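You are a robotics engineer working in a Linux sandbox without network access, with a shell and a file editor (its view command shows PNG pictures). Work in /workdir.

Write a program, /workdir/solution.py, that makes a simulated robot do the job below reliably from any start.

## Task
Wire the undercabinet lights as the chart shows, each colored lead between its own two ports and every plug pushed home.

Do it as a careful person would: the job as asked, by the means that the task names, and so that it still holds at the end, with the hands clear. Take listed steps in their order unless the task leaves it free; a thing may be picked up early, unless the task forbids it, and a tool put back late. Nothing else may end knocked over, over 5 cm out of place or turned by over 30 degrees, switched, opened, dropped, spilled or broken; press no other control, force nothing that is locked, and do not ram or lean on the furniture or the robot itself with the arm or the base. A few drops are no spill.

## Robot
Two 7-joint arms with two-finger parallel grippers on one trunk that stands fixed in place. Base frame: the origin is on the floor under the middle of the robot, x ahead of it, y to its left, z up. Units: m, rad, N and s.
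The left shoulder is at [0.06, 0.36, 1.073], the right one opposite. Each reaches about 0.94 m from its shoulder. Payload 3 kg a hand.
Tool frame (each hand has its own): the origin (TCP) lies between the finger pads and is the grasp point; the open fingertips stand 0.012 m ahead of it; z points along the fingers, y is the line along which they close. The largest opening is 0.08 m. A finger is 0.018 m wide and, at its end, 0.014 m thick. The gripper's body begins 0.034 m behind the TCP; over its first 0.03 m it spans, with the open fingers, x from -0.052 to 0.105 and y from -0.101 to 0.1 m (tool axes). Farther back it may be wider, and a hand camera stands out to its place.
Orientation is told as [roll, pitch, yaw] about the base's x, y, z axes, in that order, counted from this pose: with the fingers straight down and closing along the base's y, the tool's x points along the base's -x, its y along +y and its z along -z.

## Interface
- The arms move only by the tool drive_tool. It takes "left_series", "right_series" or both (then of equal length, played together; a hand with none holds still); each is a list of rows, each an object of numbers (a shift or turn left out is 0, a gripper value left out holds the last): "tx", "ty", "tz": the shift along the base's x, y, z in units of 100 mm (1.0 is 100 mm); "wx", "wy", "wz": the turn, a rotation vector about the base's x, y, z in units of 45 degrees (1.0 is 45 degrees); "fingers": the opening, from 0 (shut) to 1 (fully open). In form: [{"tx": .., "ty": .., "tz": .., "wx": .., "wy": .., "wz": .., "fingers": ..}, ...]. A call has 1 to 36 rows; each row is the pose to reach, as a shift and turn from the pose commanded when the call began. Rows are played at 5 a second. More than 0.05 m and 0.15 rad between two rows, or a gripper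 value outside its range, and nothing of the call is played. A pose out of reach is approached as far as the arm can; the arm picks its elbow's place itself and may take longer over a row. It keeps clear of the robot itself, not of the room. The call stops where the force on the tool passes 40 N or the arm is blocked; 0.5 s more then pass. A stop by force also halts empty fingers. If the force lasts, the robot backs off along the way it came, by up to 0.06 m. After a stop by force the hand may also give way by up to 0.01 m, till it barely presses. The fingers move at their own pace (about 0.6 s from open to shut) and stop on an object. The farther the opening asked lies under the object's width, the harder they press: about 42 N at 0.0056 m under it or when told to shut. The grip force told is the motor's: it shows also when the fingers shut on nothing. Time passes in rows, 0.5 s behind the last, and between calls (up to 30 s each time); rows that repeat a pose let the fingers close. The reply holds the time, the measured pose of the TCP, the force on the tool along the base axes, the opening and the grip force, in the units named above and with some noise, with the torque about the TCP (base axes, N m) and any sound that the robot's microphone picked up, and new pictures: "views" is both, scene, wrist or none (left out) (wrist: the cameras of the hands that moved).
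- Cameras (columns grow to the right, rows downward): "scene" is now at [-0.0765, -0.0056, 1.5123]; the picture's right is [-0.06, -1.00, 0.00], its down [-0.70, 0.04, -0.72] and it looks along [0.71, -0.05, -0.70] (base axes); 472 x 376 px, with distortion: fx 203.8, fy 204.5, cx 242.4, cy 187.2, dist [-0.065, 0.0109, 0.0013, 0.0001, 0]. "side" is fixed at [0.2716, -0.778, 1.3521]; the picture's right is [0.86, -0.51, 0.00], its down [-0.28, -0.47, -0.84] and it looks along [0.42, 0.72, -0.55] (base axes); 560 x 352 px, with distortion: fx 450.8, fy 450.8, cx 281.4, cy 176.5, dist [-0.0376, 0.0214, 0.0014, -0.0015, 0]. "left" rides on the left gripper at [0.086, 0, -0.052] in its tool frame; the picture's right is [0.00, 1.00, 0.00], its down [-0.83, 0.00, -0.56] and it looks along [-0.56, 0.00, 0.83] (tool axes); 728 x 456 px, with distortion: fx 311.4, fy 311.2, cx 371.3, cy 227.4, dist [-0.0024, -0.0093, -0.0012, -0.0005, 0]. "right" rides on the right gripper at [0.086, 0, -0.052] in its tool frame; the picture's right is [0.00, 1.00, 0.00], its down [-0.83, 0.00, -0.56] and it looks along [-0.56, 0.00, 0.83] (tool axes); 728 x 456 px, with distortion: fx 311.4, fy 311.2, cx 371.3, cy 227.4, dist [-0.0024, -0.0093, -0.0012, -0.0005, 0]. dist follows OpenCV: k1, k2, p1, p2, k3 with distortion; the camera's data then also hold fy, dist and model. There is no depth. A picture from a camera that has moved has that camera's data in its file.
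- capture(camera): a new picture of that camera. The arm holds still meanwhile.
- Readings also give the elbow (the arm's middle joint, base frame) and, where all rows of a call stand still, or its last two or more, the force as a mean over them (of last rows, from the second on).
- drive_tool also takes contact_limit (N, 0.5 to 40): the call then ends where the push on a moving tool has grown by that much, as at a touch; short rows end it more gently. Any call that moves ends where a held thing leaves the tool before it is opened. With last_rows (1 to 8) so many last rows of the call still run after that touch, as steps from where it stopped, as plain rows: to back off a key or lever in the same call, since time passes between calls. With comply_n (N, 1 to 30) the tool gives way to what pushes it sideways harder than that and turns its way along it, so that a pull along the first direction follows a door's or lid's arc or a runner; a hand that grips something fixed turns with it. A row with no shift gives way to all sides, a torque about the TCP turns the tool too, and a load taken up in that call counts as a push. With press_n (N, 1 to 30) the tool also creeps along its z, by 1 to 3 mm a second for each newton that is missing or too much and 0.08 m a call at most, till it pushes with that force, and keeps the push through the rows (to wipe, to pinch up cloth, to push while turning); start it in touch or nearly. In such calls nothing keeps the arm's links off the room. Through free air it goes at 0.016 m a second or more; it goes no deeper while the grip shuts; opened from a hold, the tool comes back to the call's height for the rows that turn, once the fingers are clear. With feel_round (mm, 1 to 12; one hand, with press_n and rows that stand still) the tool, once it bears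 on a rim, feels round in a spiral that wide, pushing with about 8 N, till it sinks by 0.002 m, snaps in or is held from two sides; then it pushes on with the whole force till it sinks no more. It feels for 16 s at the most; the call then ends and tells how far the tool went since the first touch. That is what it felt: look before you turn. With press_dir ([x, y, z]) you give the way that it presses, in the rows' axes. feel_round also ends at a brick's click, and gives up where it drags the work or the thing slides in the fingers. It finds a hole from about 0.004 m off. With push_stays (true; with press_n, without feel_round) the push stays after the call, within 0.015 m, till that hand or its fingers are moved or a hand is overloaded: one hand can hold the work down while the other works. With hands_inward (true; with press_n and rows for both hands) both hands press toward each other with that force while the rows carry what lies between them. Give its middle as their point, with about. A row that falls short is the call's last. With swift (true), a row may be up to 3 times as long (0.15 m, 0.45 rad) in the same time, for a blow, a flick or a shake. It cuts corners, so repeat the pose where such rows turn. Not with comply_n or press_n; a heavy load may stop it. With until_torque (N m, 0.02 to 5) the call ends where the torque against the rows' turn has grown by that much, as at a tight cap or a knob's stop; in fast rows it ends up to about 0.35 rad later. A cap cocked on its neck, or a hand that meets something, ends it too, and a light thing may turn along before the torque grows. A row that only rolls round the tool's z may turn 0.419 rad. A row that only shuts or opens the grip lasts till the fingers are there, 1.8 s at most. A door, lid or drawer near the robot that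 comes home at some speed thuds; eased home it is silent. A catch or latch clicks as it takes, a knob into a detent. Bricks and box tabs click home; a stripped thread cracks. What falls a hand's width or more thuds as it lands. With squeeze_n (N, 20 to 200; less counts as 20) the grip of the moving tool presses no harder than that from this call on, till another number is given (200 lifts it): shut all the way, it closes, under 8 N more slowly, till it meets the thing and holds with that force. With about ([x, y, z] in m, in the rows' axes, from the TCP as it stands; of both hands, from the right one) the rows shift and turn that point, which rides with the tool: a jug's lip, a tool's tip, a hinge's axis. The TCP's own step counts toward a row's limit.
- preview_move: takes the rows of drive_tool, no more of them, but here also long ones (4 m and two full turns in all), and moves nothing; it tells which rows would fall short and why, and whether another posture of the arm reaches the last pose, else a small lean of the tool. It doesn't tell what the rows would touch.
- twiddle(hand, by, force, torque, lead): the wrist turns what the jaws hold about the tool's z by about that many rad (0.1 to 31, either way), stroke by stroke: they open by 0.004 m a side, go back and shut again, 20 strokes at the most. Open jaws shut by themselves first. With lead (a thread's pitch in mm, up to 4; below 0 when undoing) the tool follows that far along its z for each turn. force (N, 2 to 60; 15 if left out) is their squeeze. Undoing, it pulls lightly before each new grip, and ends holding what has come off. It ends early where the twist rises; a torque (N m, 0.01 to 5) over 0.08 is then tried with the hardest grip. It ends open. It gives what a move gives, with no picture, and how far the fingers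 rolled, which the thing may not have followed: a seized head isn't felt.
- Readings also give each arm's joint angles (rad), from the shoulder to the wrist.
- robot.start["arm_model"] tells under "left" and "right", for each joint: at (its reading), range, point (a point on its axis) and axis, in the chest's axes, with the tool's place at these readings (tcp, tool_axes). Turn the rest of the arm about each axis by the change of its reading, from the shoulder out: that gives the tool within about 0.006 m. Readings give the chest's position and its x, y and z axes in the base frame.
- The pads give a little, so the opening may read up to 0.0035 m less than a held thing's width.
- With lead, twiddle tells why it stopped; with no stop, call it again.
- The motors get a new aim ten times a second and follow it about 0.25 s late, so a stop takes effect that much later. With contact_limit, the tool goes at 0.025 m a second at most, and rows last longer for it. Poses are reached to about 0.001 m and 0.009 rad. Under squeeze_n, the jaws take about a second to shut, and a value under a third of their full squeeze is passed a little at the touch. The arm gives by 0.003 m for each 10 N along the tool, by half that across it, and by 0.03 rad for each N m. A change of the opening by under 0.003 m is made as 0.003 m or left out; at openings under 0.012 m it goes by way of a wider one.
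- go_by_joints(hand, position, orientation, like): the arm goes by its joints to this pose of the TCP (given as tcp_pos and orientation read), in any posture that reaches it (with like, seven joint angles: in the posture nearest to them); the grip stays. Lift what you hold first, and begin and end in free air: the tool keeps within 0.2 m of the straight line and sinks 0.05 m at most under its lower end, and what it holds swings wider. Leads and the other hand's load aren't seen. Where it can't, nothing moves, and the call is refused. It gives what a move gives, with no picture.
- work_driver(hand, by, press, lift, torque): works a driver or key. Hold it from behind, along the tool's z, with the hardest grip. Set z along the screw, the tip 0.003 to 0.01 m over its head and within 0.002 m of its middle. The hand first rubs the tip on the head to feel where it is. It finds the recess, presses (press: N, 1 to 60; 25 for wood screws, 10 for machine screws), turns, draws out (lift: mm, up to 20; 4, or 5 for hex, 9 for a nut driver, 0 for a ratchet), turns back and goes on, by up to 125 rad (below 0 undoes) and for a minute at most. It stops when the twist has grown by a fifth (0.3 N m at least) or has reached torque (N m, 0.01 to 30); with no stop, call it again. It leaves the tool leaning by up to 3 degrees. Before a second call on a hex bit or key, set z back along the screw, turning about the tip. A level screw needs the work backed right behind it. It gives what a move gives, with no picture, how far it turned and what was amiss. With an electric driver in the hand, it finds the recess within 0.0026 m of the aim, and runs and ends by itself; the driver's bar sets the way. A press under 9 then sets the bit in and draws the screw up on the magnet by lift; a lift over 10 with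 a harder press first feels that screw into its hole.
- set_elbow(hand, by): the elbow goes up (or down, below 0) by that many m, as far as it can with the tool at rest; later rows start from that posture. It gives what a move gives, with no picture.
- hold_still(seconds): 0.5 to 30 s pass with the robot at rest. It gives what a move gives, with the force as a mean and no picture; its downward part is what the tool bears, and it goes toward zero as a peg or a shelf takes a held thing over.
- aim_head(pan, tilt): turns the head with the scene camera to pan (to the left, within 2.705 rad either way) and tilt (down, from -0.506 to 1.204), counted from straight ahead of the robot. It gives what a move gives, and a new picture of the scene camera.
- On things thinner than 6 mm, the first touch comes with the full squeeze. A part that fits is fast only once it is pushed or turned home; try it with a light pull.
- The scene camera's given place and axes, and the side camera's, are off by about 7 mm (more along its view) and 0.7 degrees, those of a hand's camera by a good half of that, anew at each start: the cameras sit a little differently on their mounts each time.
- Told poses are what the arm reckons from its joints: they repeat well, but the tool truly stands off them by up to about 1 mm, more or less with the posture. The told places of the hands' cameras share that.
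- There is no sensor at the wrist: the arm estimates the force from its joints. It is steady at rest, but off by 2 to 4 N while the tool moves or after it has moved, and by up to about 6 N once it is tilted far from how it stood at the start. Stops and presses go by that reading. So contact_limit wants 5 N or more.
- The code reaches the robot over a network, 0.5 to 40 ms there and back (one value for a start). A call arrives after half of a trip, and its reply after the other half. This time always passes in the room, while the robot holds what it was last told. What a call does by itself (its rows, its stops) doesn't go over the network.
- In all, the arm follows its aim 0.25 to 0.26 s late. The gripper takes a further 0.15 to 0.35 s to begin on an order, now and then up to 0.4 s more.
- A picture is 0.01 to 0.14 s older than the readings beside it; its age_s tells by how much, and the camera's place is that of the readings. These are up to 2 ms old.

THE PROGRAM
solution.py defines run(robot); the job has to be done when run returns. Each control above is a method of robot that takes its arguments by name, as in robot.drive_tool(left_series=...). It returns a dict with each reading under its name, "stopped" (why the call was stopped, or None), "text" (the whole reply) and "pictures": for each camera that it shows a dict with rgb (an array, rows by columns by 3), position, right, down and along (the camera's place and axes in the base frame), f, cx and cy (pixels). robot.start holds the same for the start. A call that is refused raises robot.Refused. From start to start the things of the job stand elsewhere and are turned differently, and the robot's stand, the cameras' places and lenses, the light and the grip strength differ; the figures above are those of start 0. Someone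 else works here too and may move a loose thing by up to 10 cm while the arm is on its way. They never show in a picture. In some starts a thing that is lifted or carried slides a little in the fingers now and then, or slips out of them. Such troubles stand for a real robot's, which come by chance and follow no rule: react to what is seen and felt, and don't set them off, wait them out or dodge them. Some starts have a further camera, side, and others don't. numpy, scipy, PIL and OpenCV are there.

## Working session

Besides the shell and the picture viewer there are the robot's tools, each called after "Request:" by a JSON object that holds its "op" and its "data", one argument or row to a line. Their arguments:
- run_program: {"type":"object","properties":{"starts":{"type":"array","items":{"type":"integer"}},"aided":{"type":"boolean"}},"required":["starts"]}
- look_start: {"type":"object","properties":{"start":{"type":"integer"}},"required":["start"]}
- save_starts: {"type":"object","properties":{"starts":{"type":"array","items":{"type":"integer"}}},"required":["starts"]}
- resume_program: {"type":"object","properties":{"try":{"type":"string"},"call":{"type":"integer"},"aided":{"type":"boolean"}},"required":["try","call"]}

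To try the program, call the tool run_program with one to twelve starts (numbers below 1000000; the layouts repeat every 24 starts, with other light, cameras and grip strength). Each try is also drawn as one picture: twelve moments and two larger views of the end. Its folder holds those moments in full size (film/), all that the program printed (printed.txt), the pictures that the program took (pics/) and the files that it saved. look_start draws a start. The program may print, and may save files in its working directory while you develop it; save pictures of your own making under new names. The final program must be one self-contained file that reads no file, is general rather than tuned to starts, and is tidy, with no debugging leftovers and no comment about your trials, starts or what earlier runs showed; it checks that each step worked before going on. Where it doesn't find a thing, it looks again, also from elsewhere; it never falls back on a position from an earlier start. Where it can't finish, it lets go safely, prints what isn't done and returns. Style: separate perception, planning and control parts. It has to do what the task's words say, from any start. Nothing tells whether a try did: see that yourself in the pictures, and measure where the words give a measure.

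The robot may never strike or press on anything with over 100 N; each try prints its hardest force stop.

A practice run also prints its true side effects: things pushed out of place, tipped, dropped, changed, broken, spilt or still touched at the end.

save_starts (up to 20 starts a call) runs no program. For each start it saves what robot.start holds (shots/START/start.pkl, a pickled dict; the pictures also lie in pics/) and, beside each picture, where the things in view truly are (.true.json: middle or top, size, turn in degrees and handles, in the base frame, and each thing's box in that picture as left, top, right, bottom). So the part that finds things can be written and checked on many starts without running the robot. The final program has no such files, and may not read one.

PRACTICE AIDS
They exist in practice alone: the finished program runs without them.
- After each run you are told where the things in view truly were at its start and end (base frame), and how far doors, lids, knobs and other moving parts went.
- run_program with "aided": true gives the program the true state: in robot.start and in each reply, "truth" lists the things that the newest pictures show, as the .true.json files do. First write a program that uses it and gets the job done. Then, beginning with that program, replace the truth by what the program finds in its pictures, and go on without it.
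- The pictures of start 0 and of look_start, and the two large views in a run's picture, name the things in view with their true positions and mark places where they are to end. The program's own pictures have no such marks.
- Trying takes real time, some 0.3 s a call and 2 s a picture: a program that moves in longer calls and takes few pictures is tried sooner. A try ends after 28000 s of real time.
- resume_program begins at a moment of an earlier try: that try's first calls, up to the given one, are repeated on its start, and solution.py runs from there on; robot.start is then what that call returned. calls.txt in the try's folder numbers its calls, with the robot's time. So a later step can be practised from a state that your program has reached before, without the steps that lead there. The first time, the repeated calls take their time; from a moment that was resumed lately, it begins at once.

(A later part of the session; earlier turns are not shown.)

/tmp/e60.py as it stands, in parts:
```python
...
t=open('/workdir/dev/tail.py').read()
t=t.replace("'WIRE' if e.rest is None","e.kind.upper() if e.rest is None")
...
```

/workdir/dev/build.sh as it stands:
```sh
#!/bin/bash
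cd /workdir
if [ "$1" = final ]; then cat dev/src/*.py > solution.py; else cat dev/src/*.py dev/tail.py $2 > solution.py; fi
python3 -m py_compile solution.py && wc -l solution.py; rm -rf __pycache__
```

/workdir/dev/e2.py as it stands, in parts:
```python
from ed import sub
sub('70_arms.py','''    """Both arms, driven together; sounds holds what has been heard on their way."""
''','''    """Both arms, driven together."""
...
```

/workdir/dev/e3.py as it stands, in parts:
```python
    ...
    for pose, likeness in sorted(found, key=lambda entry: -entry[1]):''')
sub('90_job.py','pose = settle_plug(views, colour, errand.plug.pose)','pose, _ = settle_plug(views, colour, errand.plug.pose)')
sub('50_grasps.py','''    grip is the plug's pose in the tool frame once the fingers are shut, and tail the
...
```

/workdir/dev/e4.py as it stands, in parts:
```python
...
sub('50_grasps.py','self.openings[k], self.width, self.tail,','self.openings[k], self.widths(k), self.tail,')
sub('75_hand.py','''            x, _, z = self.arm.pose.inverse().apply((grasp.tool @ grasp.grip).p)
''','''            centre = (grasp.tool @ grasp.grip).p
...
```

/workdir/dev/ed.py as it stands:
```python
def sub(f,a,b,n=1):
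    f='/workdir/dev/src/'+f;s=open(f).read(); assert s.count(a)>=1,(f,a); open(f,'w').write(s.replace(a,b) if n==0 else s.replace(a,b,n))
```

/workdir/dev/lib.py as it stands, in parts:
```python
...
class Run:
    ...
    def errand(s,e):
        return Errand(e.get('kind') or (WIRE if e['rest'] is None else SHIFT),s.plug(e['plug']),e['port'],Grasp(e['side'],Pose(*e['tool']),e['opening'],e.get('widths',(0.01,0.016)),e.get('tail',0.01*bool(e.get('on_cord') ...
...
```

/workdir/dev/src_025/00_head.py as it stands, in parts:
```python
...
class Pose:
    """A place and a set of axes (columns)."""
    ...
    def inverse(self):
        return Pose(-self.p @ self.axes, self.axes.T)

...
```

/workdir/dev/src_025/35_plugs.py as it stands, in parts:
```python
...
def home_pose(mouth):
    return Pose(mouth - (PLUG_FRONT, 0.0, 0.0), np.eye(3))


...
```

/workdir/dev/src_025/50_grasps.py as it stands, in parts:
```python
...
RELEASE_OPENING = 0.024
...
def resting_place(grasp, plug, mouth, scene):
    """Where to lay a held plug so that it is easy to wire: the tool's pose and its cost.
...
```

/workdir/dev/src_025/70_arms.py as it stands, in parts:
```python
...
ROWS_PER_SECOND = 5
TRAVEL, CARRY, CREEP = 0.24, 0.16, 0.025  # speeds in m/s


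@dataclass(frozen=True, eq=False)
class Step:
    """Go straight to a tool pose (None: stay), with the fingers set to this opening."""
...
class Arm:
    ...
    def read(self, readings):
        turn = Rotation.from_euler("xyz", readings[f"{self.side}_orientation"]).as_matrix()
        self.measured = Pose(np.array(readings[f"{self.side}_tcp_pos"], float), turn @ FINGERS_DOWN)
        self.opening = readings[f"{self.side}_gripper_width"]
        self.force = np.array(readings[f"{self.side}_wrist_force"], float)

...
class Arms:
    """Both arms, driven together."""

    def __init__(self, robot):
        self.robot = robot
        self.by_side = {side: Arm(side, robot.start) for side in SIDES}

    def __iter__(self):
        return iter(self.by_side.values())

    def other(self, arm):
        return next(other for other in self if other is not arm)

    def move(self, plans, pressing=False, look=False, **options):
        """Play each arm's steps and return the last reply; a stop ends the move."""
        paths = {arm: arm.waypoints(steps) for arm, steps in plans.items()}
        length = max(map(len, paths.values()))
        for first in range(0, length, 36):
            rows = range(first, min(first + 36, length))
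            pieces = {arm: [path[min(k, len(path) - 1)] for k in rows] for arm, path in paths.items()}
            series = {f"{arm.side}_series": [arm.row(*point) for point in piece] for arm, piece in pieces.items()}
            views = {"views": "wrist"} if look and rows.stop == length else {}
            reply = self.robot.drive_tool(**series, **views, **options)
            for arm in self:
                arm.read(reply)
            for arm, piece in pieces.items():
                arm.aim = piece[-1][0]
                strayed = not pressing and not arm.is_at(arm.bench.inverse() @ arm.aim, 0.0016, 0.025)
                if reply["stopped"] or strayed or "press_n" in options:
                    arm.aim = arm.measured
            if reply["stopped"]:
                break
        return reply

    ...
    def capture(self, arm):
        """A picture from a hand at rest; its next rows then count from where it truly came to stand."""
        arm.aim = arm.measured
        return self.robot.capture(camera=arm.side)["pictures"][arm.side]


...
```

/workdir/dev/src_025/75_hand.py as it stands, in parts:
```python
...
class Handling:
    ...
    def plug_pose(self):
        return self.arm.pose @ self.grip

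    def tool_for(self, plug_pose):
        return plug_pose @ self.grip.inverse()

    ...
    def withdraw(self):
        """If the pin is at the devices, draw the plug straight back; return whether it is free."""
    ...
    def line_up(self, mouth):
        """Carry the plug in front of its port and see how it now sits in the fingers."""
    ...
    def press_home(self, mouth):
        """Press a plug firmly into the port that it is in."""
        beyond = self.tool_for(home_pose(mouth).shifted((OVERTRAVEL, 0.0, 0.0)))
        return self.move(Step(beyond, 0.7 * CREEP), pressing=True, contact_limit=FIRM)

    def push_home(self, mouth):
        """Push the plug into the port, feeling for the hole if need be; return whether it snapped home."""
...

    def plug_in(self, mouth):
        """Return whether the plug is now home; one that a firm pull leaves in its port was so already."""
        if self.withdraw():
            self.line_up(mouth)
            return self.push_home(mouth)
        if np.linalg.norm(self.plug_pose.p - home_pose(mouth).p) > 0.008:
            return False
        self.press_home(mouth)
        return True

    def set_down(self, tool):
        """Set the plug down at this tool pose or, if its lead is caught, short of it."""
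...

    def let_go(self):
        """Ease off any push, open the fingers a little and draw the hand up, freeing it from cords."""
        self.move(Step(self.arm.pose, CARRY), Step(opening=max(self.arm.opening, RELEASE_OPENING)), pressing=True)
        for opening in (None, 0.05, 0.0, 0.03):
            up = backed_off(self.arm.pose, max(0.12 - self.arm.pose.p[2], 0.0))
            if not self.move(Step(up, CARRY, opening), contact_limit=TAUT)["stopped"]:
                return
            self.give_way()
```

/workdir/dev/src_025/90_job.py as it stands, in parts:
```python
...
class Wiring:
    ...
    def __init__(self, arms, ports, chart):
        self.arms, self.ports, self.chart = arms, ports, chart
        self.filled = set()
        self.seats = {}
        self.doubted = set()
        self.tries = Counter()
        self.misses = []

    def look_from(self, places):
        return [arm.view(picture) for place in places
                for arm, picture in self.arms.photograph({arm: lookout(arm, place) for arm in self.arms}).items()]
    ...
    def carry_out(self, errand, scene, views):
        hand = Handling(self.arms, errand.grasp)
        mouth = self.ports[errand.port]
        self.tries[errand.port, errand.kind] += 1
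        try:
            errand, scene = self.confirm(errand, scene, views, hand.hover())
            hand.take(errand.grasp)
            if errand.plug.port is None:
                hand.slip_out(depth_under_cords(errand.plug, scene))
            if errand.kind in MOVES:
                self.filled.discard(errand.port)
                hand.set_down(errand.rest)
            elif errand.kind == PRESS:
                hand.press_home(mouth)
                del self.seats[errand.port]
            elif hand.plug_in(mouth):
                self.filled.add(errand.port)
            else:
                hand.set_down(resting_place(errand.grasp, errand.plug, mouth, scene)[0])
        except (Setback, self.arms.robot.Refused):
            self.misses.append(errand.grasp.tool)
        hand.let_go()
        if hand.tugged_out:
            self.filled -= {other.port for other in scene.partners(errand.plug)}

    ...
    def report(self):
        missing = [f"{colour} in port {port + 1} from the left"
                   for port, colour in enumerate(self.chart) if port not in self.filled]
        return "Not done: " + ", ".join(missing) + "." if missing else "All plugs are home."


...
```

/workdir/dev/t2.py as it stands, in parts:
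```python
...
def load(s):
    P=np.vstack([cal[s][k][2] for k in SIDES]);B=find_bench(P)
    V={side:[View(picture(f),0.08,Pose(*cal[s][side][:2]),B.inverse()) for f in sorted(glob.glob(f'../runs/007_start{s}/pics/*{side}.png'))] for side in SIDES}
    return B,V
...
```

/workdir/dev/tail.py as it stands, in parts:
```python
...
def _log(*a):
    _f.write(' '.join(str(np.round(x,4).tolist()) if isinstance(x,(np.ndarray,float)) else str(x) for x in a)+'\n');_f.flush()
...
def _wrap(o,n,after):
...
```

View /workdir/v/a.png

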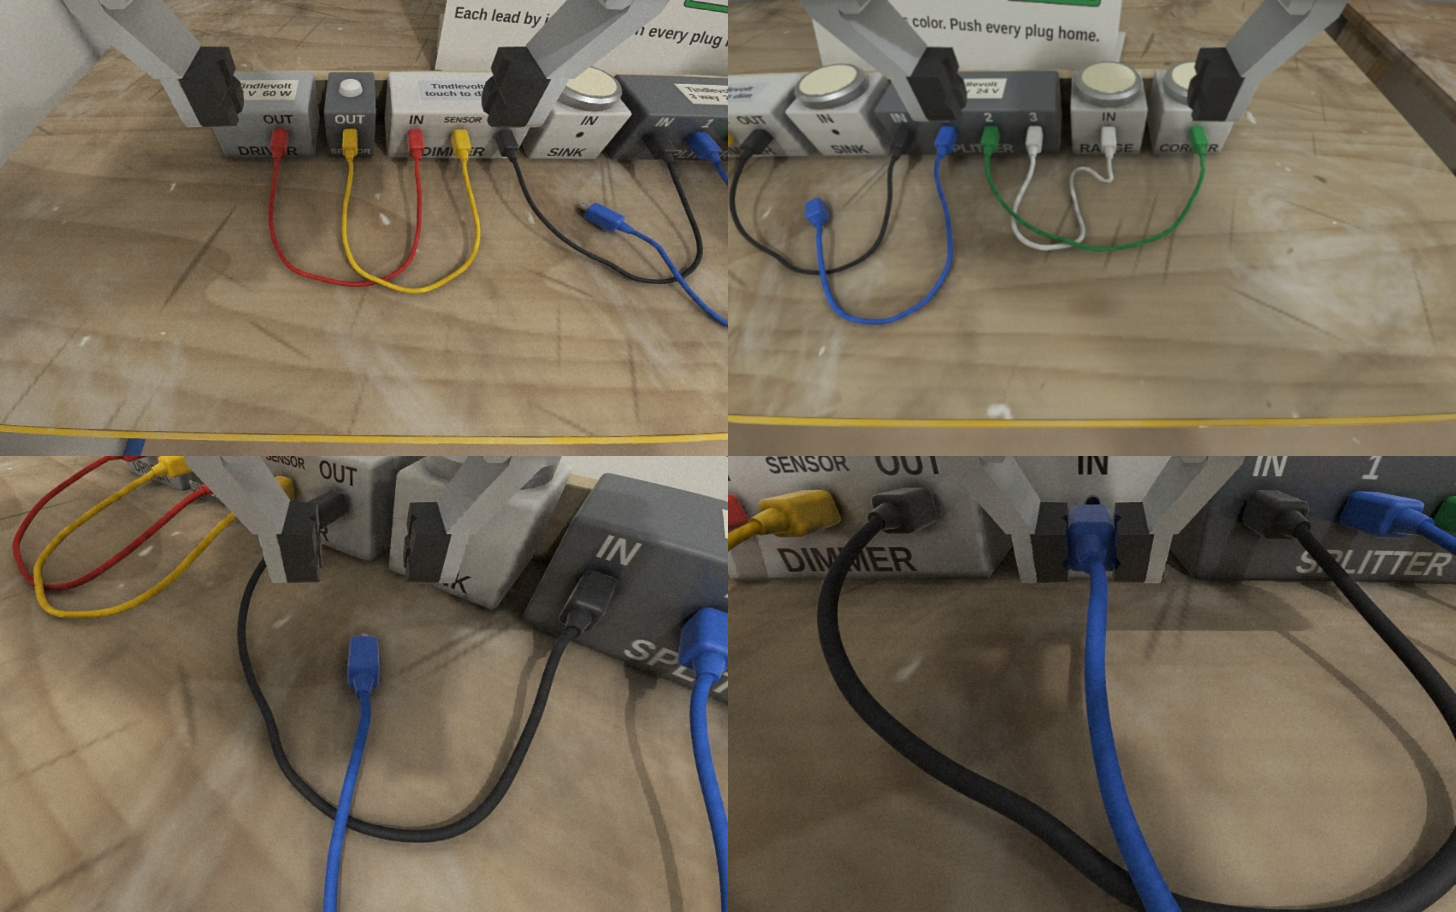

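```bash
cd /workdir; cat > solution.py <<'E'
def show(tag, r):
    print(tag, r['time_s'], r['left_tcp_pos'], r['left_wrist_force'], r['left_gripper_width'], r.get('stopped'))
    print('   ', [l for l in r['text'].split('\n') if 'heard' in l or 'stop' in l])
    print('   ', [(t['name'], t['centre']) for t in r.get('truth', []) if 'blue plug' in t['name']])
def run(robot):
    show('start', robot.start)
    show('cap', robot.capture(camera='left'))
    show('hold', robot.drive_tool(left_series=[{}], views='wrist'))
    show('open', robot.drive_tool(left_series=[{'fingers': 0.3}], views='wrist'))
    show('up', robot.drive_tool(left_series=[{'tz': 0.15 * k, 'tx': -0.03 * k} for k in range(1, 7)], views='wrist'))
E
grep -h -B2 -A8 "press" runs/023_start5028/log.txt | head -0; grep -B3 -A3 "PUSH ok \[-2[0-9]" runs/023_start5028/log.txt | cut -c1-330
```

```text
  #95 drive_tool t 204.3 [('l', 8)] {'contact_limit': 12.0} ([0.7696, 0.0402, 0.7821], [6.0, -3.0, -4.0], 0.013) stopped in row 8 (left hand): the force on the tool changed by as much as was asked; the commanded pose now lies on the row's line, as far along as the tool got 
  #96 drive_tool t 206.0 [('l', 5)] {'contact_limit': 33.0} ([0.7715, 0.0401, 0.7828], [-5.0, 1.0, 2.0], 0.013) stopped in row 5 (left hand): the force on the tool changed by as much as was asked; the commanded pose now lies on the row's line, as far along as the tool got ['heard: snap']
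 PRESS [-20.3, 191.5, 34.4] h-0 r-1 [-5.0, 1.0, 2.0]
 PUSH ok [-20.3, 191.5, 34.4] h-0 r-1
  #97 drive_tool t 207.3 [('l', 2)]  ([0.7724, 0.0399, 0.7816], [-0.0, -1.0, -1.0], 0.0239)  
  #98 drive_tool t 210.9 [('l', 3)] {'contact_limit': 14.0} ([0.7499, 0.039, 0.8562], [-1.0, -1.0, -2.0], 0.0239)  
  #99 drive_tool t 212.6 [('l', 6), ('r', 6)] {'views': 'wrist'}  
--
  #196 drive_tool t 446.1 [('r', 8)] {'contact_limit': 12.0} ([0.7725, -0.1286, 0.7828], [7.0, 2.0, -1.0], 0.013) stopped in row 8 (right hand): the force on the tool changed by as much as was asked; the commanded pose now lies on the row's line, as far along as the tool got ['heard: snap']
  #197 drive_tool t 447.7 [('r', 5)] {'contact_limit': 33.0} ([0.7743, -0.1283, 0.7824], [-3.0, 1.0, 3.0], 0.013) stopped in row 5 (right hand): the force on the tool changed by as much as was asked; the commanded pose now lies on the row's line, as far along as the tool got 
 PRESS [-20.7, 23.9, 34.5] h-0 r-1 [-3.0, 1.0, 3.0]
 PUSH ok [-20.7, 23.9, 34.5] h-0 r-1
  #198 drive_tool t 449.1 [('r', 2)]  ([0.7754, -0.1285, 0.7815], [1.0, 2.0, 1.0], 0.0239)  
  #199 drive_tool t 452.7 [('r', 3)] {'contact_limit': 14.0} ([0.7527, -0.1276, 0.8554], [0.0, 1.0, 1.0], 0.0239)  
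  #200 drive_tool t 456.0 [('l', 10), ('r', 10)] {'views': 'wrist'}  
```

Request:
{"op": "resume_program", "data": {
  "try": "026_start6015",
  "call": 230,
  "aided": true
}}

```text
start 6015: the program crashed; ended at 516 s after 1 calls; force stops 2, the hardest at 40 N; side effects: ul blue lead a is still touched; picture: runs/027_start6015/film.png
truly, at the start (base frame, m): yellow lead middle [0.601, 0.376, 0.743]; yellow plug middle [0.699, 0.381, 0.747], turned -104.0 degrees; yellow plug middle [0.686, 0.326, 0.747], turned -104.0 degrees; red lead middle [0.636, 0.227, 0.743]; red plug middle [0.733, 0.25, 0.747], turned -93.0 degrees; red plug middle [0.73, 0.194, 0.747], turned -93.0 degrees; blue lead middle [0.545, 0.003, 0.742]; blue plug middle [0.624, 0.063, 0.747], turned -69.0 degrees; blue plug middle [0.644, 0.011, 0.747], turned -69.0 degrees; black lead middle [0.608, -0.06, 0.743]; black plug middle [0.71, -0.053, 0.747], turned -115.0 degrees; black plug middle [0.686, -0.104, 0.747], turned -115.0 degrees; white lead middle [0.66, -0.191, 0.743]; white plug middle [0.754, -0.157, 0.747], turned -86.0 degrees; white plug middle [0.757, -0.213, 0.747], turned -87.0 degrees; green lead middle [0.566, -0.346, 0.743]
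truly, at the end (base frame, m): yellow lead middle [0.693, 0.201, 0.757]; yellow plug middle [0.786, 0.255, 0.775], turned -90.0 degrees; yellow plug middle [0.786, 0.145, 0.774], turned -91.0 degrees; red lead middle [0.694, 0.257, 0.756]; red plug middle [0.786, 0.325, 0.775], turned -90.0 degrees; red plug middle [0.786, 0.19, 0.775], turned -90.0 degrees; blue lead middle [0.693, -0.04, 0.757]; blue plug middle [0.784, 0.022, 0.773], turned -89.0 degrees; blue plug middle [0.786, -0.098, 0.775], turned -90.0 degrees; black lead middle [0.698, 0.014, 0.756]; black plug middle [0.786, 0.1, 0.775], turned -90.0 degrees; black plug middle [0.785, -0.053, 0.774], turned -91.0 degrees; white lead middle [0.717, -0.219, 0.762]; white plug middle [0.786, -0.188, 0.775], turned -90.0 degrees; white plug middle [0.785, -0.264, 0.774], turned 2.0 degrees; green lead middle [0.702, -0.25, 0.767]
start 516.0 [0.7766, 0.0216, 0.7756] [-32.8, 4.6, 7.8] 0.0135 None
    ['heard: snap', 'stops so far: 2, the hardest at 40 N']
    [('blue plug', [0.784, 0.022, 0.773]), ('blue plug', [0.786, -0.098, 0.775])]
Traceback (most recent call last):
  File "solution.py", line 7, in run
    show('cap', robot.capture(camera='left'))
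    ~~~~^^^^^^^^^^^^^^^^^^^^^^^^^^^^^^^^^^^^^
  File "solution.py", line 2, in show
    print(tag, r['time_s'], r['left_tcp_pos'], r['left_wrist_force'], r['left_gripper_width'], r.get('stopped'))
               ~^^^^^^^^^^
KeyError: 'time_s'
```

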